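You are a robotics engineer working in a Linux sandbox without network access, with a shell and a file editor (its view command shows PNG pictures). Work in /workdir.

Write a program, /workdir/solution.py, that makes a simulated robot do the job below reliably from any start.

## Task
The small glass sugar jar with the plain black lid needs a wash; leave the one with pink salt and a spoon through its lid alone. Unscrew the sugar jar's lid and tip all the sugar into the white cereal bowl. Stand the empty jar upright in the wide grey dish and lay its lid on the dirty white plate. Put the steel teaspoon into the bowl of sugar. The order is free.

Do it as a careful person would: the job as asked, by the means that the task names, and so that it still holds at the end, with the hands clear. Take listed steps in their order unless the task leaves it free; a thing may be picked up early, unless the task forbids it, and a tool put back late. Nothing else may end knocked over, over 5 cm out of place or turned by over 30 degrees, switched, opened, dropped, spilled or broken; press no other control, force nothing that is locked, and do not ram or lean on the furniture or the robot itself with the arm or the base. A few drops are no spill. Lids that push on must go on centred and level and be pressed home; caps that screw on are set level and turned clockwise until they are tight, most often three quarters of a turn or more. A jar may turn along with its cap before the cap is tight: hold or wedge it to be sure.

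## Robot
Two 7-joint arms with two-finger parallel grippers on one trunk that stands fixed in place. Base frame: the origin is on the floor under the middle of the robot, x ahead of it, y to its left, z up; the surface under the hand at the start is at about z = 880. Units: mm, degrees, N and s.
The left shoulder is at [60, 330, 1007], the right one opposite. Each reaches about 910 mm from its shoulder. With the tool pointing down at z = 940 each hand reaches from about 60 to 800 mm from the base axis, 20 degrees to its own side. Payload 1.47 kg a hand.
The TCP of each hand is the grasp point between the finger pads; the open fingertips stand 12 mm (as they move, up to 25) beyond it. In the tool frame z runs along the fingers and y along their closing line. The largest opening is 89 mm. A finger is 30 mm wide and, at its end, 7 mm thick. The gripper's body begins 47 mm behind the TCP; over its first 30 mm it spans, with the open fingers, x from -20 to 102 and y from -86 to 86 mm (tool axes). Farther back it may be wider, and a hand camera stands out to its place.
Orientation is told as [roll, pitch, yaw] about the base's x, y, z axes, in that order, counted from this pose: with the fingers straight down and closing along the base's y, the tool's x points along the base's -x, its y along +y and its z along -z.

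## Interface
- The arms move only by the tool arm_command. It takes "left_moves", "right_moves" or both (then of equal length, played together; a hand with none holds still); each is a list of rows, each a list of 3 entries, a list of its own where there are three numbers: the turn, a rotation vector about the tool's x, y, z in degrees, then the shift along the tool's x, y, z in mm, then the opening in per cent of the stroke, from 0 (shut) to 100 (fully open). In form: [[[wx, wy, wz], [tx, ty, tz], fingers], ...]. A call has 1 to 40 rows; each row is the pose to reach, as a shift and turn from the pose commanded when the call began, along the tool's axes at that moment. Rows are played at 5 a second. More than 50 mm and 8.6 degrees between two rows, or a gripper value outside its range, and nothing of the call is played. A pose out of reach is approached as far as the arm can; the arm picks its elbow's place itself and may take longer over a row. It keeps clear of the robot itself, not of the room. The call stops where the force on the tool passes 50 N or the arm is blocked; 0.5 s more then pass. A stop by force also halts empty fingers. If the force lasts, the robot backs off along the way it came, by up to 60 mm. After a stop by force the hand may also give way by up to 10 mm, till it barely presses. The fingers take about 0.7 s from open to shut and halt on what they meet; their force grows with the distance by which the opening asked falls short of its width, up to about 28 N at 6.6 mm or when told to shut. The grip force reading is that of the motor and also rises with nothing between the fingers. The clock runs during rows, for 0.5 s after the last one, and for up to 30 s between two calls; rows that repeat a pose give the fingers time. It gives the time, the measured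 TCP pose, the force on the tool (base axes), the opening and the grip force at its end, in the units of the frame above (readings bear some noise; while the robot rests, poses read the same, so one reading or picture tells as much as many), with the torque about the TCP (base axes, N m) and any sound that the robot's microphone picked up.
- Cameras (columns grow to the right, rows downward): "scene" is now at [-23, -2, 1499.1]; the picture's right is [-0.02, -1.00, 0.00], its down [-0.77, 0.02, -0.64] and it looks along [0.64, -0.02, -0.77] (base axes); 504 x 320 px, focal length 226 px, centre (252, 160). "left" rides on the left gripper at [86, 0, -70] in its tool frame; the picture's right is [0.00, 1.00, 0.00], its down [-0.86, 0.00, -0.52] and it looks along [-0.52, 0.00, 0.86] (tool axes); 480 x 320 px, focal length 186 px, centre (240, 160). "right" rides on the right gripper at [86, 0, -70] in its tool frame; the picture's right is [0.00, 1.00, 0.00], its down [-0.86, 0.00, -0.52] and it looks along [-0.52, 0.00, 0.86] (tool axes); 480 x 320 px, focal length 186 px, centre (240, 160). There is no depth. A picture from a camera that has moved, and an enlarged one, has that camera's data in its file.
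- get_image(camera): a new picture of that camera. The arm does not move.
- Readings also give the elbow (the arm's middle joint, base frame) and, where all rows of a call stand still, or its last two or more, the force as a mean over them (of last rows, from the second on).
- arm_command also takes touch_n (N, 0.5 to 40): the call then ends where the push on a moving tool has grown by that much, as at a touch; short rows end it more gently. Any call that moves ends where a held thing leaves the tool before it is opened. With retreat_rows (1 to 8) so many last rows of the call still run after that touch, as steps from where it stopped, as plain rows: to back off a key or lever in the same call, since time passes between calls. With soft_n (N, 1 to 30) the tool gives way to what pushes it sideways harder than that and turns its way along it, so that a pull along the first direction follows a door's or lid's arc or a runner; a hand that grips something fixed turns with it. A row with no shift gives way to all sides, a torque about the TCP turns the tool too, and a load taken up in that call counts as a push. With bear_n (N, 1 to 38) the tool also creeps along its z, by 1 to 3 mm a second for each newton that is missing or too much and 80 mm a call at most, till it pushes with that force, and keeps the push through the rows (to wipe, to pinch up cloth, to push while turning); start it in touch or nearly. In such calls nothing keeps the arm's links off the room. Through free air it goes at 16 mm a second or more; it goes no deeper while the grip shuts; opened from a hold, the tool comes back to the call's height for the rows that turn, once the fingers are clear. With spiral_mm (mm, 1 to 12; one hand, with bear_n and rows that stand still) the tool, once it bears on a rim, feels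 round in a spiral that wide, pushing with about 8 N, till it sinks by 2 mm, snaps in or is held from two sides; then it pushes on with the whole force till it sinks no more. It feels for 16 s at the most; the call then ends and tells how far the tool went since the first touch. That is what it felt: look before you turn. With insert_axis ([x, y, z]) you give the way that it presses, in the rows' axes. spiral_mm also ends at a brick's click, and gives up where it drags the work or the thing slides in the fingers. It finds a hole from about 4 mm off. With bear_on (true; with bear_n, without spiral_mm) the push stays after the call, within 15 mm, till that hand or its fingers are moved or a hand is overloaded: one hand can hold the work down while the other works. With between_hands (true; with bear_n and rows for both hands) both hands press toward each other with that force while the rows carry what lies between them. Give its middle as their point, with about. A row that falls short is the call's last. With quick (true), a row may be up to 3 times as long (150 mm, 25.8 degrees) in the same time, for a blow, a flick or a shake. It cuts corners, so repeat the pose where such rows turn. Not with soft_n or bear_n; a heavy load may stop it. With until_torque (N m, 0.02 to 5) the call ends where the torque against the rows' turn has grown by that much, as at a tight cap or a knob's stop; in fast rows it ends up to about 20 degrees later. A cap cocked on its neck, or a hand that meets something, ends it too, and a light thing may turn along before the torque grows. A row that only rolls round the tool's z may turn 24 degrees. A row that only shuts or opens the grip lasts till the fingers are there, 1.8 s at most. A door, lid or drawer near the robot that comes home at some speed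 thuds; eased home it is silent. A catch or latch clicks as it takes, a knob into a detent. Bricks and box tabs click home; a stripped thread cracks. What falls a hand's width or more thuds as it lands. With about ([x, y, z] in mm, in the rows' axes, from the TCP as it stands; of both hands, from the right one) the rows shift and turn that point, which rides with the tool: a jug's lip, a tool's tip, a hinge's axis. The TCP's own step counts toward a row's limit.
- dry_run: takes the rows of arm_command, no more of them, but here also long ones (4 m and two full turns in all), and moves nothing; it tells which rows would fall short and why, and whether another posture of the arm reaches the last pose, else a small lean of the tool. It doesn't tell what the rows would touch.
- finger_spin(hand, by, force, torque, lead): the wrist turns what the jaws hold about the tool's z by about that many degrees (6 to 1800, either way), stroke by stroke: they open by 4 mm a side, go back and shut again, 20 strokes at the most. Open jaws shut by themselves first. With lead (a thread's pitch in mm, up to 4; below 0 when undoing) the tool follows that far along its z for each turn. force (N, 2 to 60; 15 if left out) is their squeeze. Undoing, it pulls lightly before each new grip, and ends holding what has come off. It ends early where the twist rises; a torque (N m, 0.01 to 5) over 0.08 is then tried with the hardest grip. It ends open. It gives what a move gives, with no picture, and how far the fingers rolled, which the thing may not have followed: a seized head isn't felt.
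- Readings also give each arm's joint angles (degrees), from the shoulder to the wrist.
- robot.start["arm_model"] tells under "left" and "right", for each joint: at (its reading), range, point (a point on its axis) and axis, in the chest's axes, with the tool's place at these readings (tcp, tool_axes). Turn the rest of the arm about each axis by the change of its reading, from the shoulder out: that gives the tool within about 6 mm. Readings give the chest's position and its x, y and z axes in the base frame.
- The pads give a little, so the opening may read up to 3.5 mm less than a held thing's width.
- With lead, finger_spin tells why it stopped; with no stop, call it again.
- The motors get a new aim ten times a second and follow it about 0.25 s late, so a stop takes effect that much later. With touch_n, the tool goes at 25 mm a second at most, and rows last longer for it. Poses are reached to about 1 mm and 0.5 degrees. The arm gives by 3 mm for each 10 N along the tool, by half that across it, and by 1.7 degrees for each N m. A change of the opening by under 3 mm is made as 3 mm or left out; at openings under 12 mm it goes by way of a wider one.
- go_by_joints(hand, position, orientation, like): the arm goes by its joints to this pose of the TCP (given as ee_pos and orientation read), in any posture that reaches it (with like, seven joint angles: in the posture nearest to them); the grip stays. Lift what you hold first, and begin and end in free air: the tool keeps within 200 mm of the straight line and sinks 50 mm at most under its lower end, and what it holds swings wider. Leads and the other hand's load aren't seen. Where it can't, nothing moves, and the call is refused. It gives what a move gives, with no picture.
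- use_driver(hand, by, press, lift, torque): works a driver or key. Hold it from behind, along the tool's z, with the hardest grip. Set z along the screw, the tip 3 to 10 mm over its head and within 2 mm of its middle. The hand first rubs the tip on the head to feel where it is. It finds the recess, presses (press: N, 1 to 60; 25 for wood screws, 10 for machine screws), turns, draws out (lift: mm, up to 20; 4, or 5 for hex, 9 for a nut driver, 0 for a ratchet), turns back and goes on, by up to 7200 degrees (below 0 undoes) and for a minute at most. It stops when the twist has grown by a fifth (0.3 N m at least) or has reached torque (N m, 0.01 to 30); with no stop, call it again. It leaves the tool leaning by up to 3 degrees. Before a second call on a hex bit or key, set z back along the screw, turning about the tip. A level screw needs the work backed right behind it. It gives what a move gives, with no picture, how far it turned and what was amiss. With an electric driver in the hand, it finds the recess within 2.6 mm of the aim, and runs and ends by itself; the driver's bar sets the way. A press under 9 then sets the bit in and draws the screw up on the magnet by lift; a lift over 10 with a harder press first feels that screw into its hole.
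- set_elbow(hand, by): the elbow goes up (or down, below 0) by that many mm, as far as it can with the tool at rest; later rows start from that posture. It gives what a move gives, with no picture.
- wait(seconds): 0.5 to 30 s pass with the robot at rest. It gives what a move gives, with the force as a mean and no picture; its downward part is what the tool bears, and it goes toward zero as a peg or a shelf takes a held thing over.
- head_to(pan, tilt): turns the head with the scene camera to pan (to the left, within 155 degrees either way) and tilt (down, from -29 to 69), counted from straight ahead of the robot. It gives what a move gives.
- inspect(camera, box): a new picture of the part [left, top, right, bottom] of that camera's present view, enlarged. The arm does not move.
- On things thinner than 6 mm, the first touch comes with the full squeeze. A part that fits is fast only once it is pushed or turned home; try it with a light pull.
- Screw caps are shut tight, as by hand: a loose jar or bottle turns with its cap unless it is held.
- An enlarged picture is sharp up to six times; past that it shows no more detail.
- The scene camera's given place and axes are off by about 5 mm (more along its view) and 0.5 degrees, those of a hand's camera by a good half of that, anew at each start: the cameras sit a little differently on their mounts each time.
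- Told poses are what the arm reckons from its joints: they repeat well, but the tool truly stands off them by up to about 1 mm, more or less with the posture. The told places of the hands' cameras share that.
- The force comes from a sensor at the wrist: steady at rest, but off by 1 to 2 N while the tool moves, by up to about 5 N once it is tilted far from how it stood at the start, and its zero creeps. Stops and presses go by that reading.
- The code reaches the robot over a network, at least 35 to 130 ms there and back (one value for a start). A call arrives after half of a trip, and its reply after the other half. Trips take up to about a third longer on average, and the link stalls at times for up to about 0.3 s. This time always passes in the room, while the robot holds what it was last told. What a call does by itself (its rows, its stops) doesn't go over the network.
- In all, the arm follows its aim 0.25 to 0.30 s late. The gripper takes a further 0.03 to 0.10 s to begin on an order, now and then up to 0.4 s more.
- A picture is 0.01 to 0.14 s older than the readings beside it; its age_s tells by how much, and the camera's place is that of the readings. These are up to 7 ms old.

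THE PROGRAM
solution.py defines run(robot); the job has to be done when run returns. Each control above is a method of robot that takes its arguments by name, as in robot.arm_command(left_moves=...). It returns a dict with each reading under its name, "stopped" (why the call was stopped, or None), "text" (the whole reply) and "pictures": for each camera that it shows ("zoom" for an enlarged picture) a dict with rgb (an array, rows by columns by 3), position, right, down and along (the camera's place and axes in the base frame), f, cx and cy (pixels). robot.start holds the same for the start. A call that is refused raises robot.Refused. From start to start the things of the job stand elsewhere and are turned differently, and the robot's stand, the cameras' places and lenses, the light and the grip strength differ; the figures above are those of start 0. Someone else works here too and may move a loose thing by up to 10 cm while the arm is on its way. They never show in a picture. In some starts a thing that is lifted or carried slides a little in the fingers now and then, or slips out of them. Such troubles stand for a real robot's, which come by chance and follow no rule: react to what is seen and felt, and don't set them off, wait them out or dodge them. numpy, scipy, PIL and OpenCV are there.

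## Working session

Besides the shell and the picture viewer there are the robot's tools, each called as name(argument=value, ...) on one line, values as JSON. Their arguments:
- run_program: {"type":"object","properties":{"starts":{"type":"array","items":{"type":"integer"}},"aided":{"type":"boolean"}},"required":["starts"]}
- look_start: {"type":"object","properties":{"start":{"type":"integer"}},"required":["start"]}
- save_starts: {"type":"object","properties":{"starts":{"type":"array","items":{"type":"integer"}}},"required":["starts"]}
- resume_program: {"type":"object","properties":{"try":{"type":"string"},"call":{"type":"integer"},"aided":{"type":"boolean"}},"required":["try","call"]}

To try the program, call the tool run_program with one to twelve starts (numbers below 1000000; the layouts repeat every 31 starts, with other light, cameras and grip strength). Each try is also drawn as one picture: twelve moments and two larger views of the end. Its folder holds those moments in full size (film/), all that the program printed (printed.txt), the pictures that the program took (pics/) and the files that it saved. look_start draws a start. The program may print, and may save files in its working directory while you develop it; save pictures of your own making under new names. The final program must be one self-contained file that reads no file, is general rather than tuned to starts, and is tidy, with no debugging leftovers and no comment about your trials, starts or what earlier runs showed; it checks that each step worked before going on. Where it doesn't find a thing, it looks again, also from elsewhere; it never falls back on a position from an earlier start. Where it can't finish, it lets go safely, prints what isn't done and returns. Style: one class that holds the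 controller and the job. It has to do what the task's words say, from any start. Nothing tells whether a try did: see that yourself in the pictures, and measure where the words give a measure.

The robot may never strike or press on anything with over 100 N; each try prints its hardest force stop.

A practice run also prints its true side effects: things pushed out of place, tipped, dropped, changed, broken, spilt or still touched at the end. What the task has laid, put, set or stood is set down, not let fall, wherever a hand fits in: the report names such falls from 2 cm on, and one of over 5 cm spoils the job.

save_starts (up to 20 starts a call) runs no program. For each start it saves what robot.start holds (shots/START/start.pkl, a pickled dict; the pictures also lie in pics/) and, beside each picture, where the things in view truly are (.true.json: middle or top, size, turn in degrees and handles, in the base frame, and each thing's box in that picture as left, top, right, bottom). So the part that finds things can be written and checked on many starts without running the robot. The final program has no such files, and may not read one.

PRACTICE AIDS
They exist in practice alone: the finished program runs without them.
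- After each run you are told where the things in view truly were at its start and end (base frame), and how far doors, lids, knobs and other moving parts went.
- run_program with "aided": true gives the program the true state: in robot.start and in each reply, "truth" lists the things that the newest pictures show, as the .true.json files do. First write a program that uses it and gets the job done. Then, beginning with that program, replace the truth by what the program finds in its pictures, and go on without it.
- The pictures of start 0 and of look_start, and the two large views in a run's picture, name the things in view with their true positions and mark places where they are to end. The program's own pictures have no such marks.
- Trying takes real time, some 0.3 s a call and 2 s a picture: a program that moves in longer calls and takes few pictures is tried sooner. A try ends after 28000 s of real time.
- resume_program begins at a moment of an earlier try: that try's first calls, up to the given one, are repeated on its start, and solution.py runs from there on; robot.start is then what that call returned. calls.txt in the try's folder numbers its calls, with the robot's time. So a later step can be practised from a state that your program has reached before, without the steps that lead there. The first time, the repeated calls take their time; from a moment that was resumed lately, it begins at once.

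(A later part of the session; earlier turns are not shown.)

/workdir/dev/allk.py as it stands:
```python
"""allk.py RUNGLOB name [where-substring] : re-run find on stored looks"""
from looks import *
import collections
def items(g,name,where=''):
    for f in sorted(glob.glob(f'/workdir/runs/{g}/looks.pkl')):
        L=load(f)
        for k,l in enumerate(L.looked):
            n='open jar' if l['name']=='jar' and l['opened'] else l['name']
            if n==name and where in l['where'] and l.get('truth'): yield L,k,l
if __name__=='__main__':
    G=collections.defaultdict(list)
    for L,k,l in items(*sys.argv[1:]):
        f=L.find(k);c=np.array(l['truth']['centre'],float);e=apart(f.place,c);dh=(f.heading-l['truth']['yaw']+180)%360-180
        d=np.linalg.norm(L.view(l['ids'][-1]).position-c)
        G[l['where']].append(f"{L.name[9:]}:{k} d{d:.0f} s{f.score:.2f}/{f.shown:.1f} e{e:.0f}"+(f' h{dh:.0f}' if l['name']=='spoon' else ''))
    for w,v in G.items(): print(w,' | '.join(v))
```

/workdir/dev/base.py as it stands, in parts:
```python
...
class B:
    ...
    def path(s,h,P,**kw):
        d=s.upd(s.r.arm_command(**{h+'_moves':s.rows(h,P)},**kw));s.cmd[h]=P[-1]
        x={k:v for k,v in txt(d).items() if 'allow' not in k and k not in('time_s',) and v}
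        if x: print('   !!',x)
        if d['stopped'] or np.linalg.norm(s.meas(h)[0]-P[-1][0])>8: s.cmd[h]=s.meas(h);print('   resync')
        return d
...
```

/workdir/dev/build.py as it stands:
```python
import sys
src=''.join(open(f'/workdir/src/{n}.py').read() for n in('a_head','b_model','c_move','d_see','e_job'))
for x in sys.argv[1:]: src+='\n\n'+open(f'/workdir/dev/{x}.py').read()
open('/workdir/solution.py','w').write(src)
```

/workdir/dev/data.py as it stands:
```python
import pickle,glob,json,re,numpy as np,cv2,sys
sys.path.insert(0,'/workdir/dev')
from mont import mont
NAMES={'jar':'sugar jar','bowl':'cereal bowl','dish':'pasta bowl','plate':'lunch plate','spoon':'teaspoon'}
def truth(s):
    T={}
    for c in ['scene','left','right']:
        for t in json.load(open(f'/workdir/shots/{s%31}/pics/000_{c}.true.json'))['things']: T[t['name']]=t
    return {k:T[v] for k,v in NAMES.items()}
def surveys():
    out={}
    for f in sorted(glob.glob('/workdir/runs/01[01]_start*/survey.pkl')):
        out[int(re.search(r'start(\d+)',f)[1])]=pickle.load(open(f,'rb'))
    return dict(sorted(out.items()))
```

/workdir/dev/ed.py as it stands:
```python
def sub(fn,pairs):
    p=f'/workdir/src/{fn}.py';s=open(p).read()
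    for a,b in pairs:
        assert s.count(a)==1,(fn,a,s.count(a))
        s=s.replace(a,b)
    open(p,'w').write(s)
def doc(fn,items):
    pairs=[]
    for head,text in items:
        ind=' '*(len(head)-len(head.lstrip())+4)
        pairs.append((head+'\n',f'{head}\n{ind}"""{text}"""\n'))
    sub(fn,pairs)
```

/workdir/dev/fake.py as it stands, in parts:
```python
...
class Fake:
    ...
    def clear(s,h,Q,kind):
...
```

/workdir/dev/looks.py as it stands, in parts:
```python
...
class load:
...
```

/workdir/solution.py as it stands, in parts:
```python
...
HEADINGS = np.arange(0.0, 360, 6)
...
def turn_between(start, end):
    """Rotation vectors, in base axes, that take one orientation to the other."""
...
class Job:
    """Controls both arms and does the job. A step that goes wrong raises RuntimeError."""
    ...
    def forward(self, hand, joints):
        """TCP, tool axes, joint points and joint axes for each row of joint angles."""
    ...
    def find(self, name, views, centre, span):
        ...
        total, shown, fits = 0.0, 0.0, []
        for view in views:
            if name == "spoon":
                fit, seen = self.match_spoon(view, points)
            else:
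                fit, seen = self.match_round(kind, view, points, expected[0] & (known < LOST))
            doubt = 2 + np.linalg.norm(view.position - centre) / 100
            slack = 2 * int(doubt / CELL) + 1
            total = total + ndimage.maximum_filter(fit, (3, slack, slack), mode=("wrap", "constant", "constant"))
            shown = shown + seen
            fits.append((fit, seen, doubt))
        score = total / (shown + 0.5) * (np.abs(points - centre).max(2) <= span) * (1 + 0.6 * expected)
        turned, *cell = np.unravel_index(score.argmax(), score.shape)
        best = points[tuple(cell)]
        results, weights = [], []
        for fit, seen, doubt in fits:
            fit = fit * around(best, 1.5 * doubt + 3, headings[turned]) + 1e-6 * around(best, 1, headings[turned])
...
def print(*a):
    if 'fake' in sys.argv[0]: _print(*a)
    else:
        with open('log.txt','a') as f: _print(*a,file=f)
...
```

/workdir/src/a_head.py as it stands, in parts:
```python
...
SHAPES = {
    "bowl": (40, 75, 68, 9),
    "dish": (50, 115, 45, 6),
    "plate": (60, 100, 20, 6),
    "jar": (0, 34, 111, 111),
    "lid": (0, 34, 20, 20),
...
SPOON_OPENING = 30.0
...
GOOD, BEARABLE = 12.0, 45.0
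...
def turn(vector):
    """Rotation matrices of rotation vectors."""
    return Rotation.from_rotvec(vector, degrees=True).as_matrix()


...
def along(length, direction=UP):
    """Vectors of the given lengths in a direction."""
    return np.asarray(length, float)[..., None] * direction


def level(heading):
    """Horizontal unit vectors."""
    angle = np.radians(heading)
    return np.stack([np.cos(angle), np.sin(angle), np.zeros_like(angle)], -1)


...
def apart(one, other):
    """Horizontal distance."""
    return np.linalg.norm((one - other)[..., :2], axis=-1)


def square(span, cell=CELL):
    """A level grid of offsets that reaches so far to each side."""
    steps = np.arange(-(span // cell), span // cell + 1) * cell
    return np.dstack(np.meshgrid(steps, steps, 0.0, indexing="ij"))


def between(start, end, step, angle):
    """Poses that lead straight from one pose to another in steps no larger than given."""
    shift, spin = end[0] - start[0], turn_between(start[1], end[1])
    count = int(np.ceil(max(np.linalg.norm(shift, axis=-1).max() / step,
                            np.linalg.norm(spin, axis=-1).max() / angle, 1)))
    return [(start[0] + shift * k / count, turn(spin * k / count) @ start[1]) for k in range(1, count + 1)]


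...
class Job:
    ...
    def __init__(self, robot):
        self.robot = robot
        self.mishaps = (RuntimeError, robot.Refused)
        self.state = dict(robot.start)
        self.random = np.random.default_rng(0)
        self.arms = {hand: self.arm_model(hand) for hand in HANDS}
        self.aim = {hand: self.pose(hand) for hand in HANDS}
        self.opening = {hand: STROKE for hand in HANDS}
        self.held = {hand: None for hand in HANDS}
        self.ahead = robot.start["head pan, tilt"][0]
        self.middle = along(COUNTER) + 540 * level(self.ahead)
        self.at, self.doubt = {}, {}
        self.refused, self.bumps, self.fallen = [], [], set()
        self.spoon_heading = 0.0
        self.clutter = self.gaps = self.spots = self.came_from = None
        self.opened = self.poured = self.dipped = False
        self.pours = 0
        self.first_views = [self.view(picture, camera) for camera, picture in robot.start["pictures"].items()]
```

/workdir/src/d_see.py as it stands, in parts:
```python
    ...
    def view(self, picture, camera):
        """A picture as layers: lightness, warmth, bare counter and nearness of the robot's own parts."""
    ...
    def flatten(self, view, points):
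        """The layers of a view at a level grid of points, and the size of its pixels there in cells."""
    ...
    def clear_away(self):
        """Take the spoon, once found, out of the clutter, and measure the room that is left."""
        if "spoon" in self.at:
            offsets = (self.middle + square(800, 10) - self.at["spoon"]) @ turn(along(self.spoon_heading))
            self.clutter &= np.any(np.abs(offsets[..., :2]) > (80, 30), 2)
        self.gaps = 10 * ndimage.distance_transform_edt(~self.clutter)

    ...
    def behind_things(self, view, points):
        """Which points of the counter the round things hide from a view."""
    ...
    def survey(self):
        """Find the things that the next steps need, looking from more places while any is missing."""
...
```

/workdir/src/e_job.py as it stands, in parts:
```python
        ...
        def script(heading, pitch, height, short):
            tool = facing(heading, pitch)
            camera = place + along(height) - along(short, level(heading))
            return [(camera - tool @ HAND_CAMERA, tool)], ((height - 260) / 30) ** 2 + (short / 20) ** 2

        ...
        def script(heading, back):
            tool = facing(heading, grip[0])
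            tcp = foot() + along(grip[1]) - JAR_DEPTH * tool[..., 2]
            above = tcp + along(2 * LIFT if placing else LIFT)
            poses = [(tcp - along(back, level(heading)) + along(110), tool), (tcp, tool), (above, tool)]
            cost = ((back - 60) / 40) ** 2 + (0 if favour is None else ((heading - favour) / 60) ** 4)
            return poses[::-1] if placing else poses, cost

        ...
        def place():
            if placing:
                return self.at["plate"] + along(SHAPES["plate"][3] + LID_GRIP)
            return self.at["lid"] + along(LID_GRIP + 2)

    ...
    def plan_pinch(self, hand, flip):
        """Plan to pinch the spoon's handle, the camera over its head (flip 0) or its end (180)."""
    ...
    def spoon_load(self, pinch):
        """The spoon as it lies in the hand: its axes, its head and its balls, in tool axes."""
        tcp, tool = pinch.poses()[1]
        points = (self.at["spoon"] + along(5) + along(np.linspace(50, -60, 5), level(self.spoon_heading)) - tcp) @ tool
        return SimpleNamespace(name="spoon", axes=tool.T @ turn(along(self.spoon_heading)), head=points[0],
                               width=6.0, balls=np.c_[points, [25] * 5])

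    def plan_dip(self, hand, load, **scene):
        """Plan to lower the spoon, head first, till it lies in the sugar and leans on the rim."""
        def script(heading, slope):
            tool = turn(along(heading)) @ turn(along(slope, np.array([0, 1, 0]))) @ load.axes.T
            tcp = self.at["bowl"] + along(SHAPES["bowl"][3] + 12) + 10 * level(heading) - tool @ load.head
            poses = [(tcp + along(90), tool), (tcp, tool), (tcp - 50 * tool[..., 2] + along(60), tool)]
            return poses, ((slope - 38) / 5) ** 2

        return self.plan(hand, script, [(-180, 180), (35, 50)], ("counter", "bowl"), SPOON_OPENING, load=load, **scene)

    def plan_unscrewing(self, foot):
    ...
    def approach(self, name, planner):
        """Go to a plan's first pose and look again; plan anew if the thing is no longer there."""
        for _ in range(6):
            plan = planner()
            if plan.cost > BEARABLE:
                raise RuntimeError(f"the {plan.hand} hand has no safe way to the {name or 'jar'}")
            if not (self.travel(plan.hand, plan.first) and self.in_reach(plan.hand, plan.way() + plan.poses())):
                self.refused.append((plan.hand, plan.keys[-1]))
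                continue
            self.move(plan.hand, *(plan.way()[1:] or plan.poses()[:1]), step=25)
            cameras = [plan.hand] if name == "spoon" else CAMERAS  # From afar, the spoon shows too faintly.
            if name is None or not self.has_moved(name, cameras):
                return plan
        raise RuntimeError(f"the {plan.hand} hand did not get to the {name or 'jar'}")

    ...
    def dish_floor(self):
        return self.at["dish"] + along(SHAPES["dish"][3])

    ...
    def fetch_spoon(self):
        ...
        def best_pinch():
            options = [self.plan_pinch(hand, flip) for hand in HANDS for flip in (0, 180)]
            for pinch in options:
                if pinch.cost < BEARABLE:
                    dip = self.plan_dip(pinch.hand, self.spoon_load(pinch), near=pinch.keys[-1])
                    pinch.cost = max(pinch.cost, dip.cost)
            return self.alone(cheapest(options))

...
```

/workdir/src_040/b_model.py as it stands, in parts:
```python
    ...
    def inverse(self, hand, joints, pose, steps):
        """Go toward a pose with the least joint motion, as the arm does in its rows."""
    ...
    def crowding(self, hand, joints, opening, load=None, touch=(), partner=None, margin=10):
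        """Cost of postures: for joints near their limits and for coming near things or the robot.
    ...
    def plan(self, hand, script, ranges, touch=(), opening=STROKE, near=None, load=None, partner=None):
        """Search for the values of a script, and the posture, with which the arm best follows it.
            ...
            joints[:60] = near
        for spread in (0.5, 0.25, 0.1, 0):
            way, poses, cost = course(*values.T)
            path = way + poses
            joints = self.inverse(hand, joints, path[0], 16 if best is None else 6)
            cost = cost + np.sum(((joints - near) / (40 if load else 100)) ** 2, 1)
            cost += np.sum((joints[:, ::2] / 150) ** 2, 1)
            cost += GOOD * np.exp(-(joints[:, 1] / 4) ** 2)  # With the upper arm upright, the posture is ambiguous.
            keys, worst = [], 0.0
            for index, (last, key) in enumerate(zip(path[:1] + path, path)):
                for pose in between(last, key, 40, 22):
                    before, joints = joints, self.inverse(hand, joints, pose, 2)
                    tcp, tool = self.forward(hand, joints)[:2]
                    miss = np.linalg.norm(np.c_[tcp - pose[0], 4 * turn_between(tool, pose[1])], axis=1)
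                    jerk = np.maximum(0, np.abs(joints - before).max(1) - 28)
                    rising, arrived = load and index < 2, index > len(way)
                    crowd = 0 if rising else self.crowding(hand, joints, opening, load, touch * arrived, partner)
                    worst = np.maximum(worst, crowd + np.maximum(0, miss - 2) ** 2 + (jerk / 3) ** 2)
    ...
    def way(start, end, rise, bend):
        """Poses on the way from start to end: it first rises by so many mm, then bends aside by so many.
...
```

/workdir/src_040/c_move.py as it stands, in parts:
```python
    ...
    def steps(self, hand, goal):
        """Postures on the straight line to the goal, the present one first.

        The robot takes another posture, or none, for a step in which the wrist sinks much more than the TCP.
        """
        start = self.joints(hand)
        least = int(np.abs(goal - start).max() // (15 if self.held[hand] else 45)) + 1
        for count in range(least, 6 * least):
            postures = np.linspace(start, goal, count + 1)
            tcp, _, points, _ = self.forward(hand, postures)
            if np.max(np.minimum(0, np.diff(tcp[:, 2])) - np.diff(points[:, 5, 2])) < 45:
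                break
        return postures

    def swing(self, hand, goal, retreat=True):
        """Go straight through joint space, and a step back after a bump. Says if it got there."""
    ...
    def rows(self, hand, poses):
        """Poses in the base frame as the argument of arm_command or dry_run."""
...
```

View /tmp/m.png

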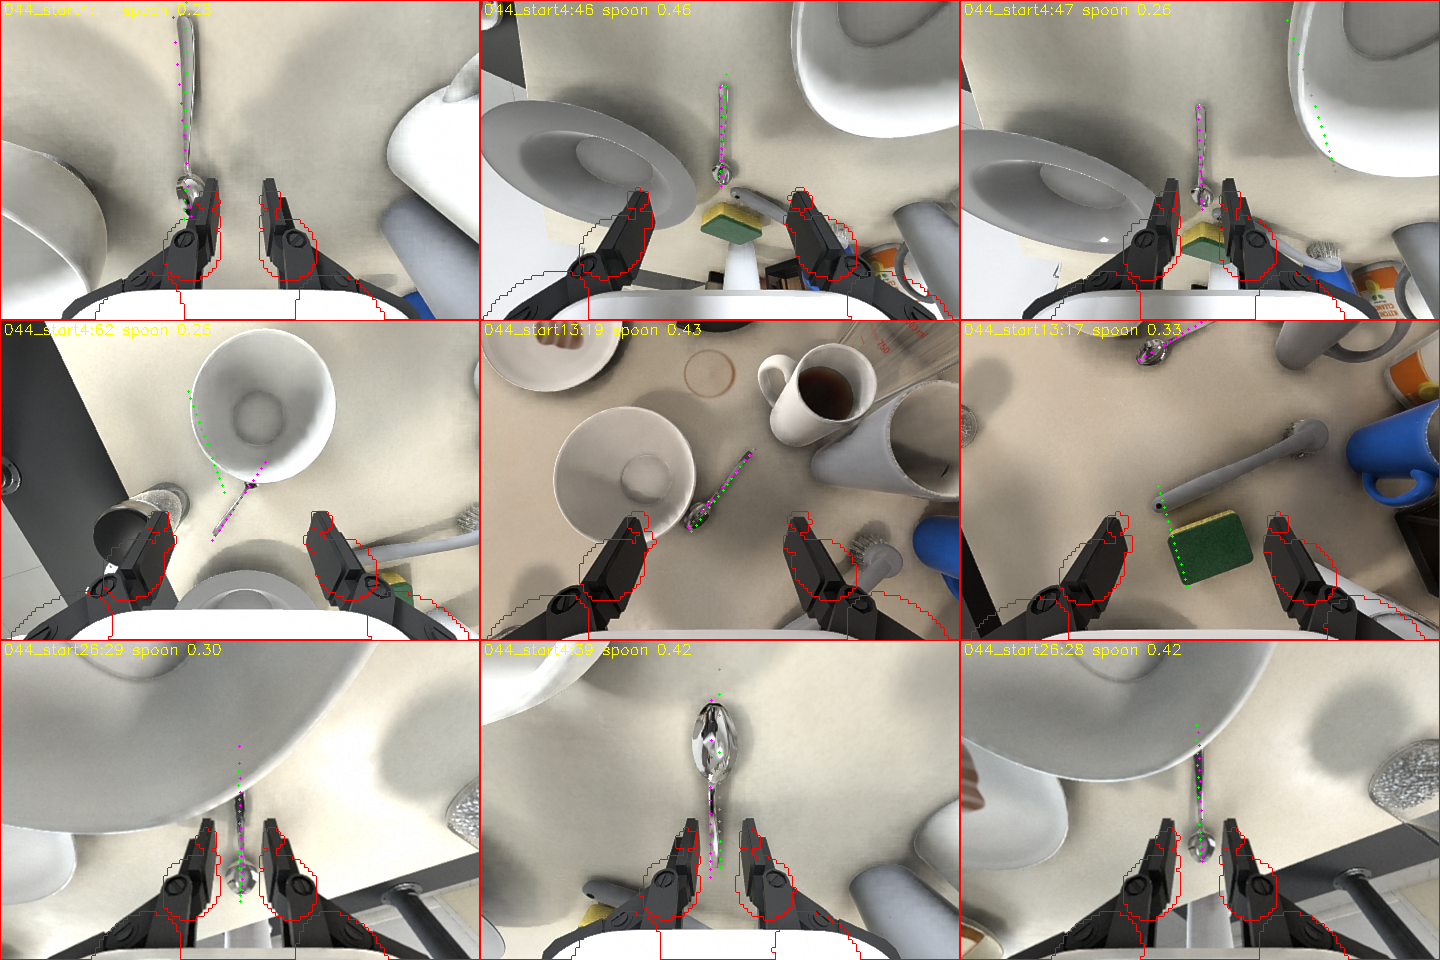

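```bash
cd /workdir && cat dev/fakeall.sh; ls /tmp/routes*.pkl | wc -l; python - <<'E'
import sys,pickle,glob;sys.path[:0]=['/workdir','/workdir/dev']
import solution as S,numpy as np
from builtins import print
from types import SimpleNamespace as NS
out=[];n_held=0
for f in glob.glob('/tmp/routes*.pkl'):
    n=int(f[11:-4]);st=pickle.load(open(f'shots/{n}/start.pkl','rb'));j=S.Job(NS(start=dict(st,pictures={}),Refused=KeyError))
    for r in pickle.load(open(f,'rb')):
        if r['held']:
            q=np.array(r['state'][r['hand']+'_joint angles']);p,R=j.forward(r['hand'],np.linspace(q,r['goal'],9))[:2]
            out.append((round(np.abs(q-r['goal']).max()),round(np.linalg.norm(p-p[0],axis=1).max()),round((p[:,2]-p[0,2]).min()),round(np.linalg.norm(S.turn_between(R[0],R),axis=1).max()),n))
print(len(out));print(sorted(out,key=lambda x:-x[1])[:25])
E
python - <<'E'
import glob,re
out=[]
for f in glob.glob('/workdir/runs/03[18]_start*/log.txt')+glob.glob('/workdir/runs/041*/log.txt'):
    L=open(f).read().split('\n')
    for i,l in enumerate(L):
        if ' route ' in l and ' plan ' in L[i-1] and (re.search('plan_dip|plan_pour',L[i-1]) or len(re.findall(r'\[(.*?)\]',L[i-1])[0].split(','))>=4 and 'pinch' not in L[i-1] and 'twist' not in L[i-1]):
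            m=re.search(r'\[(\d+)\] worst (\d+)',l)
            if m: out.append((int(m[1]),int(m[2]),L[i-1].split()[1],f.split('/')[-2][4:]))
print(len(out),sorted(out)[-8:])
E
```

```text
#!/bin/bash
cd /tmp; export OMP_NUM_THREADS=1 OPENBLAS_NUM_THREADS=1
timeout 1500 python /workdir/dev/fake.py $(seq 0 2 30) > /tmp/fa0.txt 2>&1 &
timeout 1500 python /workdir/dev/fake.py $(seq 1 2 30) > /tmp/fa1.txt 2>&1; wait
sort -n /tmp/fa0.txt /tmp/fa1.txt > /tmp/fa.txt
31
26
[(41, 15, -15, 1, 25), (23, 9, 0, 1, 19), (33, 8, -8, 1, 27), (17, 5, -5, 0, 20), (11, 4, -4, 1, 1), (34, 4, 0, 0, 11), (11, 3, 0, 0, 21), (10, 2, -2, 0, 16), (15, 2, -2, 0, 3), (16, 2, 0, 0, 25), (15, 2, -2, 0, 7), (11, 1, -1, 0, 21), (9, 1, -1, 0, 18), (9, 1, -1, 0, 12), (9, 1, 0, 0, 29), (8, 1, -1, 0, 29), (12, 1, 0, 0, 22), (6, 1, -1, 0, 6), (22, 1, 0, 0, 6), (8, 1, 0, 0, 0), (18, 1, 0, 0, 27), (11, 1, 0, 0, 20), (4, 0, 0, 0, 12), (7, 0, 0, 0, 28), (6, 0, 0, 0, 14)]
26 [(21, 0, 'plan_side', 'start136'), (23, 0, 'plan_pour', 'start147'), (25, 0, 'plan_pour', 'start153'), (26, 0, 'plan_pour', 'start154'), (27, 0, 'plan_lid', 'start145'), (28, 0, 'plan_lid', 'start135'), (30, 0, 'plan_pour', 'start143'), (33, 0, 'plan_side', 'start141')]
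```

```bash
cd /workdir && PYTHONPATH=dev python - <<'E'
from ed import *
sub('b_model',[('''            keys, worst = [], 0.0
''','''            if load:  # The posture must be one that the arm can change to with the load staying where it is.
                cost += np.sum((self.forward(hand, (joints + near) / 2)[0] - origin[0]) ** 2, 1) / 150
            keys, worst = [], 0.0
''')])
sub('c_move',[('''        """Postures on the straight line to the goal, the present one first.

''','''        """Postures on the straight line to the goal, the present one first; a hand with a load keeps its place.

'''),
('''                break
        return postures
''','''                break
        return self.inverse(hand, postures, self.forward(hand, goal)[:2], 6) if self.held[hand] else postures
''')])
E
python dev/build.py log aid awk; grep -E "plan_pinch|plan_dip" runs/044_start13/log.txt | tail -11 | cut -c1-150
cat > dev/feas.py <<'E'
"""feas.py layouts.. : can a moved spoon be pinched and dipped?"""
from fake import *
import copy
S.print=lambda *a:None;S.P=lambda *a:None
def gap(s,place,heading):
    pts=place+S.along(np.linspace(-70,58,12),S.level(heading));r=np.r_[[4]*9,[14]*3]
    return min((S.apart(pts,p)-r-S.SHAPES[n][1]).min() for n,p in s.at.items() if n in S.SHAPES),(s.room(pts+S.along(10))-r).min()
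def setup(n):
    r=Fake(n);j=r.job=S.Job(r);j.survey();j.at['jar']=j.dish_floor();j.at['lid']=j.at['plate']+S.along(6)
    t=r.T['spoon'];j.at['spoon']=np.r_[t['centre'][:2],880.];j.spoon_heading=t['yaw'];j.clear_away();return j
def cases(j,n,count=5):
    rng=np.random.default_rng(n);p0=j.at['spoon'].copy();k=0
    for _ in range(400):
        p=p0+rng.uniform(70,100)*S.level(rng.uniform(0,360));h=j.spoon_heading+rng.uniform(-10,10);g,room=gap(j,p,h)
        if g>-3 and room>8 and min(g,room)<40 and S.apart(j.spots,p).min()<15:
            yield p,h,g,room;k+=1
            if k==count: return
def best(j):
    out=[]
    for hand in S.HANDS:
        for flip in (0,180):
            p=j.plan_pinch(hand,flip);d=j.plan_dip(hand,j.spoon_load(p),near=p.keys[-1]).cost if p.cost<S.BEARABLE else 0
            out.append((max(p.cost,d),p.cost,d,hand[0],flip,p.values.round().astype(int).tolist()))
    return min(out)
if __name__=='__main__':
    for n in map(int,sys.argv[1:]):
        j=setup(n)
        for p,h,g,room in list(cases(j,n)):
            k=copy.copy(j);k.at=dict(j.at,spoon=p);k.spoon_heading=h;k.clutter=j.clutter.copy();k.clear_away();b=best(k)
            print(n,'%.0f %.0f h%.0f gap %.0f room %.0f cost %.0f pinch %.0f dip %.0f'%(*p[:2],h,g,room,*b[:3]),*b[3:],flush=True)
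E
cat > dev/feas.sh <<'E'
#!/bin/bash
cd /tmp; export OMP_NUM_THREADS=1 OPENBLAS_NUM_THREADS=1
timeout 560 python /workdir/dev/feas.py $(seq 0 2 30) > /tmp/fe0.txt 2>&1 &
timeout 560 python /workdir/dev/feas.py $(seq 1 2 30) > /tmp/fe1.txt 2>&1; wait
sort -n /tmp/fe0.txt /tmp/fe1.txt > /tmp/fe.txt; wc -l < /tmp/fe.txt; awk '$10>20{a++} $10>45{b++} END{print a" over 20, "b" over 45"}' /tmp/fe.txt; awk '$10>28' /tmp/fe.txt
E
python dev/build.py log; time bash dev/feas.sh
```

```text
      plan plan_dip right cost 2.1 [-114.8, 37.2, 48.1, 51.0] [-6, 25, 25, 88, 37, 43, -73] 1.3s
      plan plan_pinch left cost 239.8 [-40.0, 16.0, 26.2] [41, 75, -25, 23, 1, 46, -120] 0.4s
      plan plan_pinch left cost 312.7 [32.9, -16.0, -2.4] [41, 69, -17, 31, -1, 49, 56] 0.3s
      plan plan_pinch right cost 37.7 [-19.5, -13.4, 39.9] [-12, 77, 86, 42, -72, 74, -160] 0.4s
      plan plan_pinch right cost 54.0 [16.2, 14.1, 31.1] [18, 60, -20, 39, 34, 69, -8] 0.4s
      plan plan_dip right cost 70.6 [180.0, 50.0, 67.4, -24.5] [-47, 66, 95, 114, -136, 54, -88] 1.3s
      plan plan_pinch left cost 311.0 [-33.2, 16.0, -0.5] [44, 71, -32, 29, 16, 50, -128] 0.3s
      plan plan_pinch left cost 313.1 [34.7, -15.0, -0.9] [42, 69, -20, 31, 0, 49, 57] 0.3s
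      plan plan_pinch right cost 37.2 [-17.5, -16.0, 29.4] [-14, 81, 97, 44, -79, 80, -159] 0.4s
      plan plan_pinch right cost 54.8 [15.9, 16.0, 27.9] [24, 62, -40, 40, 54, 74, -13] 0.4s
      plan plan_dip right cost 45.4 [179.0, 38.4, 78.6, 24.2] [-44, 73, 100, 107, -119, 59, -104] 1.3s
149
9 over 20, 2 over 45
4 694 -187 h-106 gap 156 room 23 cost 54 pinch 54 dip 0 l 0 [29, 16, 21]
9 827 -33 h-117 gap 165 room 31 cost 41 pinch 41 dip 37 r 180 [33, -6, 7]
9 838 -84 h-116 gap 208 room 18 cost 41 pinch 41 dip 29 r 180 [31, -7, 5]
13 691 -150 h173 gap 19 room 112 cost 66 pinch 66 dip 0 l 0 [-39, -16, -6]
13 817 -295 h184 gap 161 room 10 cost 29 pinch 29 dip 12 r 180 [25, -11, -6]
real	9m20.024s
user	17m47.922s
sys	0m6.873s
```

```bash
cd /tmp && cat > /tmp/t30.py <<'E'
import sys;sys.path[:0]=['/workdir','/workdir/dev']
from feas import *
from builtins import print
j=setup(13)
def why(k,hand,q,opening,load,touch):
    base=k.crowding(hand,q[None],opening,load,touch)[0];out={'all':base}
    for n in list(k.at):
        kk=copy.copy(k);kk.at={a:b for a,b in k.at.items() if a!=n};out[n]=base-kk.crowding(hand,q[None],opening,load,touch)[0]
    kk=copy.copy(k);kk.gaps=k.gaps*0+500;out['clutter']=base-kk.crowding(hand,q[None],opening,load,touch)[0]
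    out['limits']=np.sum((np.maximum(0,np.maximum(S.JOINT_LOW-q,q-S.JOINT_HIGH))/3)**2)
    return {a:round(b) for a,b in out.items() if b>1}
for p,h in (((779,-132),-172),((691,-150),173)):
    k=copy.copy(j);k.at=dict(j.at,spoon=np.r_[p,880.]);k.spoon_heading=h;k.clutter=j.clutter.copy();k.clear_away()
    for hand in S.HANDS:
        for flip in (0,180):
            pl=k.plan_pinch(hand,flip);print(p,hand,flip,round(pl.cost),pl.values.round(),[why(k,hand,q,30,None,('counter',)) for q in pl.keys])
            if pl.cost<100:
                ld=k.spoon_load(pl)
                for _ in range(3):
                    d=k.plan_dip(hand,ld,near=pl.keys[-1]);print('    dip',round(d.cost),d.values.round(),np.abs(d.first-pl.keys[-1]).max().round(),[why(k,hand,q,30,ld,('counter','bowl')) for q in d.keys])
E
python /tmp/t30.py
```

```text
(779, -132) left 0 214 [-40.  15.  21.] [{}, {'all': 179, 'bowl': 174, 'limits': 6}, {'all': 131, 'bowl': 114, 'limits': 17}]
(779, -132) left 180 241 [ 37. -16.  21.] [{}, {'all': 204, 'bowl': 193, 'limits': 11}, {'all': 147, 'bowl': 121, 'limits': 27}]
(779, -132) right 0 31 [-16. -16.  26.] [{'all': 1, 'limits': 1}, {'all': 3, 'bowl': 3}, {}]
    dip 39 [-180.   37.   76.   40.] 20.0 [{}, {'all': 32, 'bowl': 32}, {}]
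    dip 39 [-180.   39.   76.  -43.] 19.0 [{}, {'all': 24, 'bowl': 24}, {}]
    dip 39 [126.  37.  74. -70.] 15.0 [{}, {'all': 30, 'bowl': 30}, {}]
(779, -132) right 180 50 [16. 13. 31.] [{'all': 24, 'clutter': 13, 'limits': 10}, {'all': 27, 'bowl': 3, 'clutter': 24}, {'all': 24, 'clutter': 24}]
    dip 72 [-148.   42.   73.    1.] 38.0 [{}, {}, {}]
    dip 71 [-161.   36.   72.   -1.] 36.0 [{}, {}, {}]
    dip 75 [180.  43.  71. -36.] 23.0 [{}, {}, {}]
(691, -150) left 0 63 [-39. -16.  -6.] [{}, {'all': 22, 'bowl': 22}, {'all': 20, 'bowl': 20}]
    dip 652 [167.  35.  15. -50.] 2.0 [{}, {'all': 651, 'bowl': 332}, {}]
    dip 652 [168.  35.  28.   7.] 3.0 [{}, {'all': 651, 'bowl': 332}, {}]
    dip 652 [149.  35.  23.   4.] 9.0 [{}, {'all': 651, 'bowl': 332}, {}]
(691, -150) left 180 64 [36. 16. -6.] [{}, {'all': 24, 'bowl': 24}, {'all': 21, 'bowl': 21}]
    dip 198 [111.  35.  97.  17.] 20.0 [{}, {'all': 186, 'bowl': 184, 'clutter': 1}, {'all': 3, 'clutter': 3}]
    dip 200 [180.  35.  56.  17.] 9.0 [{}, {'all': 198, 'bowl': 198}, {}]
    dip 200 [159.  35.  50. -54.] 15.0 [{}, {'all': 197, 'bowl': 197}, {}]
(691, -150) right 0 63 [-40. -16.  -6.] [{}, {'all': 22, 'bowl': 22}, {'all': 20, 'bowl': 20}]
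    dip 685 [173.  35.  41. -10.] 7.0 [{}, {'all': 683, 'bowl': 341}, {}]
    dip 684 [156.  35.  14. -31.] 4.0 [{}, {'all': 683, 'bowl': 341}, {}]
    dip 684 [119.  35.  18. -33.] 5.0 [{}, {'all': 683, 'bowl': 341}, {}]
(691, -150) right 180 64 [31. 16. -6.] [{}, {'all': 28, 'bowl': 28}, {'all': 23, 'bowl': 23}]
    dip 96 [-144.   35.   68.  -14.] 28.0 [{}, {'all': 92, 'bowl': 92}, {}]
    dip 99 [-131.   35.   57.  -35.] 1.0 [{}, {'all': 97, 'bowl': 97}, {}]
    dip 97 [ 161.   35.   64. -136.] 17.0 [{}, {'all': 93, 'bowl': 93}, {}]
```

```bash
cd /workdir && PYTHONPATH=dev python - <<'E'
from ed import *
sub('e_job',[('''        def script(heading, slope):
            tool = turn(along(heading)) @ turn(along(slope, np.array([0, 1, 0]))) @ load.axes.T
''','''        def script(heading, slope, roll):
            tool = Rotation.from_euler("ZYX", np.stack([heading, slope, roll], -1), True).as_matrix() @ load.axes.T
'''),
('''            return poses, ((slope - 38) / 5) ** 2

        return self.plan(hand, script, [(-180, 180), (35, 50)], ("counter", "bowl"), SPOON_OPENING, load=load, **scene)
''','''            return poses, ((slope - 38) / 5) ** 2 + (roll / 6) ** 2

        return self.plan(hand, script, [(-200, 200), (35, 50), (-25, 25)], ("counter", "bowl"), SPOON_OPENING,
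                         load=load, **scene)
''')])
E
python dev/build.py log; cd /tmp; python /tmp/t30.py | grep -A3 "right 0\|right 180" | cut -c1-150 | head -16; cd /workdir; python - <<'E'
import glob,pickle,collections
C=collections.Counter()
for f in sorted(glob.glob('runs/*/looks.pkl')):
    d=pickle.load(open(f,'rb'))
    for l in d['looked']:
        if l['name']=='spoon': C[f[5:8],bool(l.get('truth')),len(l['ids'])==1,l['span']>200]+=1
print(sorted(C.items()))
E
```

```text
(779, -132) right 0 31 [-16. -16.  26.] [{'all': 1, 'limits': 1}, {'all': 3, 'bowl': 3}, {}]
    dip 40 [178.  44.  -1.  75.  44.] 6.0 [{}, {'all': 14, 'bowl': 14}, {}]
    dip 39 [200.  38.  -2.  76.  68.] 14.0 [{}, {'all': 25, 'bowl': 25}, {}]
    dip 39 [-175.   39.   -1.   76.  -12.] 15.0 [{}, {'all': 24, 'bowl': 24}, {}]
(779, -132) right 180 51 [17. 12. 34.] [{'all': 13, 'clutter': 12}, {'all': 27, 'bowl': 3, 'clutter': 24}, {'all': 24, 'clutter': 24}]
    dip 60 [137.  43.   0.  71.  53.] 29.0 [{}, {}, {}]
    dip 59 [-163.   38.   -0.   72.   30.] 26.0 [{}, {}, {}]
    dip 57 [-111.   40.   -1.   73.  112.] 31.0 [{}, {}, {}]
--
(691, -150) right 0 62 [  4. -16.  41.] [{'all': 27, 'limits': 27}, {'all': 29, 'bowl': 29}, {'all': 16, 'bowl': 16}]
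    dip 29 [154.  36.  -5.  75.  34.] 3.0 [{}, {}, {}]
    dip 29 [120.  36.   7.  76.  36.] 1.0 [{}, {}, {}]
    dip 32 [130.  43.   1.  61.  21.] 1.0 [{}, {}, {}]
(691, -150) right 180 62 [35. 16. -6.] [{}, {'all': 26, 'bowl': 26}, {'all': 22, 'bowl': 22}]
    dip 126 [-107.   35.   13.   83.   45.] 15.0 [{}, {'all': 116, 'bowl': 116}, {}]
    dip 125 [-144.   35.   13.   69.   59.] 11.0 [{}, {'all': 116, 'bowl': 116}, {}]
[(('016', True, False, False), 16), (('016', True, False, True), 12), (('016', True, True, False), 28), (('017', True, False, False), 14), (('017', True, False, True), 13), (('017', True, True, False), 26), (('018', False, False, False), 21), (('018', False, False, True), 12), (('018', False, True, False), 28), (('019', True, False, False), 24), (('019', True, False, True), 12), (('019', True, True, False), 27), (('020', True, False, False), 1), (('020', True, False, True), 1), (('020', True, True, False), 6), (('021', True, False, False), 1), (('021', True, False, True), 1), (('021', True, True, False), 6), (('022', True, False, False), 50), (('022', True, False, True), 29), (('022', True, True, False), 21), (('023', True, False, False), 33), (('023', True, False, True), 19), (('023', True, True, False), 30), (('024', True, False, False), 5), (('024', True, False, True), 1), (('024', True, True, False), 18), (('025', True, False, False), 8), (('025', True, False, True), 1), (('025', True, True, False), 9), (('026', False, False, False), 2), (('026', False, False, True), 12), (('026', False, True, False), 42), (('030', False, False, False), 6), (('030', False, False, True), 12), (('030', False, True, False), 53), (('031', False, False, False), 2), (('031', False, False, True), 12), (('031', False, True, False), 42), (('038', False, False, False), 3),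 (('038', False, False, True), 12), (('038', False, True, False), 45), (('041', False, False, True), 1), (('041', False, True, False), 3), (('044', True, False, False), 15), (('044', True, False, True), 3), (('044', True, True, False), 42)]
```

```bash
cd /tmp && cat > /tmp/t31.py <<'E'
exec(open('/tmp/t30.py').read().split('for p,h in')[0])
k=copy.copy(j);k.at=dict(j.at,spoon=np.r_[779,-132,880.]);k.spoon_heading=-172;k.clutter=j.clutter.copy();k.clear_away()
for flip in (0,180):
    hand='right';pl=k.plan_pinch(hand,flip);ld=k.spoon_load(pl);d=k.plan_dip(hand,ld,near=pl.keys[-1]);print(pl.cost,d.cost,d.values.round())
    path=d.way()+d.poses();q=d.first[None]
    for i,(a,b) in enumerate(zip(path[:1]+path,path)):
        for pose in S.between(a,b,40,22):
            q=k.inverse(hand,q,pose,2);print(i,pose[0].round(),q[0].round(),np.linalg.norm(k.forward(hand,q)[0]-pose[0]).round(),why(k,hand,q[0],30,ld,('counter','bowl')*(i>5)))
E
python /tmp/t31.py | cut -c1-170
```

```text
31.19286465377711 53.328940196825414 [-157.   45.   -1.   72.   12.]
0 [ 807. -133.  933.] [  -7.   64.   53.   43.  -41.   67. -161.] 0.0 {'all': 231, 'bowl': 163, 'limits': 4}
1 [ 807. -133.  969.] [  -3.   65.   53.   34.  -40.   73. -163.] 1.0 {'all': 174, 'bowl': 165, 'limits': 9}
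1 [ 807. -133. 1005.] [   3.   66.   51.   22.  -39.   79. -166.] 4.0 {'all': 46, 'bowl': 2, 'limits': 44}
2 [ 807. -133. 1005.] [   4.   66.   49.   21.  -37.   79. -167.] 4.0 {'all': 49, 'bowl': 2, 'limits': 47}
3 [ 787. -113. 1020.] [  26.   80.   53.    0.  -46.   87. -172.] 171.0 {'all': 3702, 'bowl': 2823, 'limits': 193}
3 [ 768.  -94. 1035.] [  44.   91.   52.    0.  -47.   94. -172.] 419.0 {'all': 64281, 'limits': 193}
4 [ 754.  -70. 1049.] [  61.  102.   51.    0.  -48.  102. -172.] 636.0 {'all': 284565, 'limits': 193}
4 [ 739.  -47. 1064.] [  81.  115.   51.    0.  -49.  112. -172.] 816.0 {'all': 624422, 'limits': 217}
5 [ 739.  -47. 1064.] [ 102.  115.   50.    0.  -49.  123. -172.] 912.0 {'all': 557417, 'limits': 218}
6 [ 739.  -47. 1034.] [ 122.  115.   48.    0.  -52.  133. -172.] 964.0 {'all': 194367, 'limits': 218}
6 [ 739.  -47. 1004.] [ 143.  115.   43.    0.  -57.  143. -172.] 997.0 {'all': 168194, 'limits': 221}
6 [739. -47. 974.] [ 163.  115.   35.    0.  -66.  151. -172.] 1029.0 {'all': 136128, 'limits': 243}
7 [ 727.  -56. 1001.] [ 172.  115.   24.    0.  -79.  156. -172.] 1043.0 {'all': 95720, 'limits': 288}
7 [ 715.  -65. 1029.] [ 172.  115.    8.    0.  -95.  158. -172.] 1049.0 {'all': 54203, 'limits': 293}
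7 [ 703.  -73. 1056.] [ 170.  115.   -8.    0. -111.  154. -172.] 1073.0 {'all': 28819, 'limits': 272}
49.753788965130184 69.15557607465244 [-193.   39.   -3.   71.  -36.]
0 [ 803. -134.  933.] [10. 58.  3. 41. 11. 65.  2.] 0.0 {'all': 251, 'bowl': 163, 'clutter': 24}
1 [ 803. -134.  969.] [10. 61.  3. 30. 11. 73.  4.] 1.0 {'all': 195, 'bowl': 164, 'clutter': 24, 'limits': 7}
1 [ 803. -134. 1004.] [10. 57.  3. 31. 10. 75.  4.] 9.0 {'all': 27, 'bowl': 9, 'clutter': 13, 'limits': 5}
2 [ 803. -134. 1004.] [10. 57.  4. 31.  9. 75.  4.] 9.0 {'all': 28, 'bowl': 9, 'clutter': 13, 'limits': 5}
3 [ 794. -112. 1018.] [14. 41.  2. 60.  9. 52.  8.] 1.0 {}
3 [ 785.  -90. 1031.] [20. 33. -3. 77.  5. 33. 16.] 1.0 {}
4 [ 763.  -78. 1044.] [ 31.  26. -13.  91.  -4.  16.  30.] 1.0 {}
4 [ 742.  -67. 1058.] [ 53.  25. -38. 101. -19.   3.  54.] 6.0 {}
5 [ 742.  -67. 1058.] [ 53.  26. -37. 101. -19.   3.  53.] 0.0 {}
6 [ 742.  -67. 1028.] [ 54.  29. -39. 102. -19.  -1.  56.] 0.0 {}
6 [742. -67. 998.] [ 55.  32. -40. 104. -19.  -5.  58.] 0.0 {}
6 [742. -67. 968.] [ 55.  36. -42. 105. -18.  -9.  59.] 0.0 {}
7 [728. -68. 997.] [ 59.  31. -44. 107. -19.  -6.  59.] 0.0 {}
7 [ 714.  -70. 1026.] [ 63.  26. -48. 109. -20.  -3.  58.] 0.0 {}
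7 [ 700.  -72. 1055.] [ 68.  22. -52. 111. -22.   0.  58.] 0.0 {}
```

```bash
cd /workdir && PYTHONPATH=dev python - <<'E'
from ed import *
sub('e_job',[('''        def script(heading, slope, roll):
            tool = Rotation.from_euler("ZYX", np.stack([heading, slope, roll], -1), True).as_matrix() @ load.axes.T
''','''        def script(heading, slope):
            tool = turn(along(heading)) @ turn(along(slope, np.array([0, 1, 0]))) @ load.axes.T
'''),
('''            return poses, ((slope - 38) / 5) ** 2 + (roll / 6) ** 2

        return self.plan(hand, script, [(-200, 200), (35, 50), (-25, 25)], ("counter", "bowl"), SPOON_OPENING,
                         load=load, **scene)
''','''            return poses, ((slope - 38) / 5) ** 2

        return self.plan(hand, script, [(-200, 200), (35, 50)], ("counter", "bowl"), SPOON_OPENING, load=load, **scene)
'''),
('''            if plan.cost > BEARABLE:
                raise''','''            if plan.cost > self.bearable:
                self.bearable += 7  # Rather a tighter way next time than none.
                raise'''),
('''                if pinch.cost < BEARABLE:''','''                if pinch.cost < self.bearable:'''),
])
sub('a_head',[('''        self.pours = 0
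''','''        self.pours, self.bearable = 0, BEARABLE
''')])
E
python dev/build.py log
cat > dev/spd.py <<'E'
"""dataset of single hand views for the spoon matcher -> /tmp/spd.pkl"""
from allk import *
D=[]
rng=np.random.default_rng(0)
for f in sorted(glob.glob('/workdir/runs/0[1-9][0-9]*/looks.pkl')):
    L=load(f);run=L.name[:3];seen=set()
    for k,l in enumerate(L.looked):
        if l['name']!='spoon' or not l.get('truth'): continue
        c=np.array(l['truth']['centre'],float)
        if c[2]>890 or l['truth'].get('tilt',0)>25: continue
        near=min([apart(c,p)-SHAPES[n][1] for n,p in l['at'].items() if n in SHAPES])
        for i in l['ids']:
            if i in seen: continue
            seen.add(i);v=L.view(i);far=np.linalg.norm(v.position-c)>450
            if far and near>70 and rng.uniform()>.25 or not far and run<'044' and near>70 and rng.uniform()>.5: continue
            L.job.at=l['at'];centre=np.r_[c[:2]+rng.uniform(-40,40,2),880.];pts=centre+square(125+95)
            light,warm,bare,free,size=L.job.flatten(v,pts+along(8));hid=L.job.behind_things(v,pts)
            D.append(dict(name=f'{L.name}:{k}:{i}',far=far,near=near,where=l['where'],c=c,yaw=l['truth']['yaw'],centre=centre,light=light,warm=warm,bare=bare,free=free,hid=hid,size=size.astype(np.float32),dist=np.linalg.norm(v.position-c),group=f'{L.name}:{c[0]:.0f},{c[1]:.0f}'))
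    L.cache.clear()
print(len(D),sum(d['far'] for d in D),sum(d['near']<70 for d in D));pickle.dump(D,open('/tmp/spd.pkl','wb'))
E
time python dev/spd.py
```

```text
369 230 181
real	0m30.773s
user	0m29.261s
sys	0m1.693s
```

```bash
cd /workdir && cat > dev/spe.py <<'E'
import sys,pickle;sys.path[:0]=['/workdir','/workdir/dev']
from solution import *
from builtins import print
cv2.setNumThreads(1)
G=Job.gather
D=pickle.load(open('/tmp/spd.pkl','rb'))
XY=[(square(100)@turn(along(h))).transpose(2,0,1)[:2] for h in HEADINGS]
def oddness(d,free,win=25):
    def stand_out(layer,unit):
        usual=np.median(layer[free]) if free.any() else 0
        coded=np.clip(128+free*(layer-usual)*8/unit,0,255).astype(np.uint8)
        return (coded.astype(float)-cv2.medianBlur(coded,win))/8
    odd=stand_out(d['light'],0.1)**2+np.minimum(0,stand_out(cv2.GaussianBlur(d['warm'],(0,0),1),0.04))**2
    return free*odd/(1+odd)
def v0(d,mask=False):
    free=d['free']&~(d['hid']&mask);odd=oddness(d,free)
    solid,restless=ndimage.grey_closing(odd,3),odd+0.15*~free;fits=[]
    for x,y in XY:
        head=np.hypot((x-47)/1.5,y);handle=np.hypot(np.maximum(0,np.abs(x+27)-42),y);around=(head>20)&(handle>8)
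        parts=[G(solid,i)-1.5*G(restless,around&o) for i,o in((head<14,head<30),(np.exp(-(handle/3)**2),handle<20))]
        fits.append(np.sqrt(np.prod(np.maximum(0,parts),0)))
    disc=np.linalg.norm(square(60),axis=2)<60;seen=G(free,disc)
    return 1.3*np.array(fits)*np.minimum(seen,2.5*G(d['bare'],disc)),seen
def v1(d): return v0(d,True)
def rate(fn,sel,show=6):
    R=[]
    for d in D:
        if not sel(d): continue
        fit,seen=fn(d);pts=d['centre']+square(220);s=ndimage.maximum_filter(fit,(3,3,3),mode=('wrap','constant','constant'))/(seen+.5)*(np.abs(pts-d['centre']).max(2)<=140)
        off=(pts-d['c'])@turn(along(d['yaw']));dh=np.abs((HEADINGS-d['yaw']+180)%360-180)[:,None,None]
        t=(s*((abs(off[...,0])<18)&(abs(off[...,1])<10)&(dh<10))).max();f=(s*((abs(off[...,0])>110)|(abs(off[...,1])>55))).max();fl=(s*((abs(off[...,0])<110)&(abs(off[...,1])<55)&(dh>30))).max()
        R.append((t,f,fl,d['name'].replace('_start','_'),d['near']))
    a=np.array([r[:3] for r in R]);n=np.array([r[4] for r in R])<70
    print(fn.__name__,len(R),'true p10/50 near %.2f/%.2f free %.2f/%.2f'%(*np.percentile(a[n,0],[10,50]),*np.percentile(a[~n,0],[10,50])),'false p50/95/max %.2f/%.2f/%.2f'%tuple(np.percentile(a[:,1],[50,95,100])),'true<.42: %d, true<false: %d, true<flip: %d'%((a[:,0]<.42).sum(),(a[:,0]<a[:,1]).sum(),(a[:,0]<a[:,2]).sum()))
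    if show: print('   low',' '.join(f'{r[3]}={r[0]:.2f}' for r in sorted(R)[:show]));print('   false',' '.join(f'{r[3]}={r[1]:.2f}' for r in sorted(R,key=lambda r:-r[1])[:4]))
    return R
close=lambda d:not d['far'];far=lambda d:d['far']
if __name__=='__main__':
    rate(v0,close,12);rate(v1,close,12)
E
time python dev/spe.py
```

```text
v0 139 true p10/50 near 0.27/0.37 free 0.36/0.48 false p50/95/max 0.25/0.35/0.44 true<.42: 59, true<false: 6, true<flip: 3
   low 044_4:47:49=0.18 044_4:11:16=0.23 023_1:50:69=0.23 044_4:54:55=0.26 044_4:39:42=0.26 044_26:29:32=0.29 022_0:36:55=0.29 044_4:46:48=0.29 044_4:53:54=0.30 022_0:45:62=0.32 022_5:56:76=0.32 023_7:36:55=0.32
   false 044_26:26:29=0.44 023_1:59:76=0.42 016_27:23:40=0.38 019_67:27:46=0.38
v1 139 true p10/50 near 0.23/0.37 free 0.36/0.48 false p50/95/max 0.23/0.32/0.38 true<.42: 57, true<false: 5, true<flip: 4
   low 044_4:62:63=0.15 044_4:47:49=0.17 044_26:29:32=0.20 044_4:11:16=0.23 023_1:50:69=0.24 044_26:20:24=0.27 044_4:39:42=0.27 044_4:46:48=0.29 022_0:36:55=0.29 044_4:54:55=0.29 044_4:53:54=0.31 044_26:28:31=0.31
   false 016_27:23:40=0.38 019_67:27:46=0.37 019_67:26:45=0.35 019_75:25:44=0.34
real	2m17.016s
user	2m16.244s
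sys	0m0.639s
```

```bash
cd /workdir && cat > /tmp/t32.py <<'E'
import sys;sys.path[:0]=['/workdir/dev']
from spe import *
names=sys.argv[1:];rows=[]
for n in names:
    d=[d for d in D if d['name'].replace('_start','_')==n][0];free=d['free']&~d['hid'];odd=oddness(d,free)
    g=lambda a,lo,hi:cv2.cvtColor(np.uint8(np.clip((a-lo)/(hi-lo),0,1)*255),cv2.COLOR_GRAY2BGR)
    m=np.median(d['light'][free]);w=np.median(d['warm'][free])
    t=[g(d['light'],m-1,m+.6),g(d['warm'],w-.3,w+.15),g(odd,0,1),g(d['bare']*1.,0,1)]
    for x in t: x[~free]=(x[~free]*.4+(90,0,0)).astype(np.uint8)
    cv2.putText(t[0],n,(2,12),0,.4,(0,255,255));rows.append(np.hstack(t))
cv2.imwrite('/tmp/m.png',np.vstack([np.hstack(rows[i:i+2]) for i in range(0,len(rows),2)]))
E
python /tmp/t32.py 044_4:47:49 044_4:39:42 023_1:50:69 044_4:46:48 022_0:36:55 022_5:56:76 016_27:23:40 019_67:27:46 019_75:25:44 023_7:36:55
```

```text
(no output)
```

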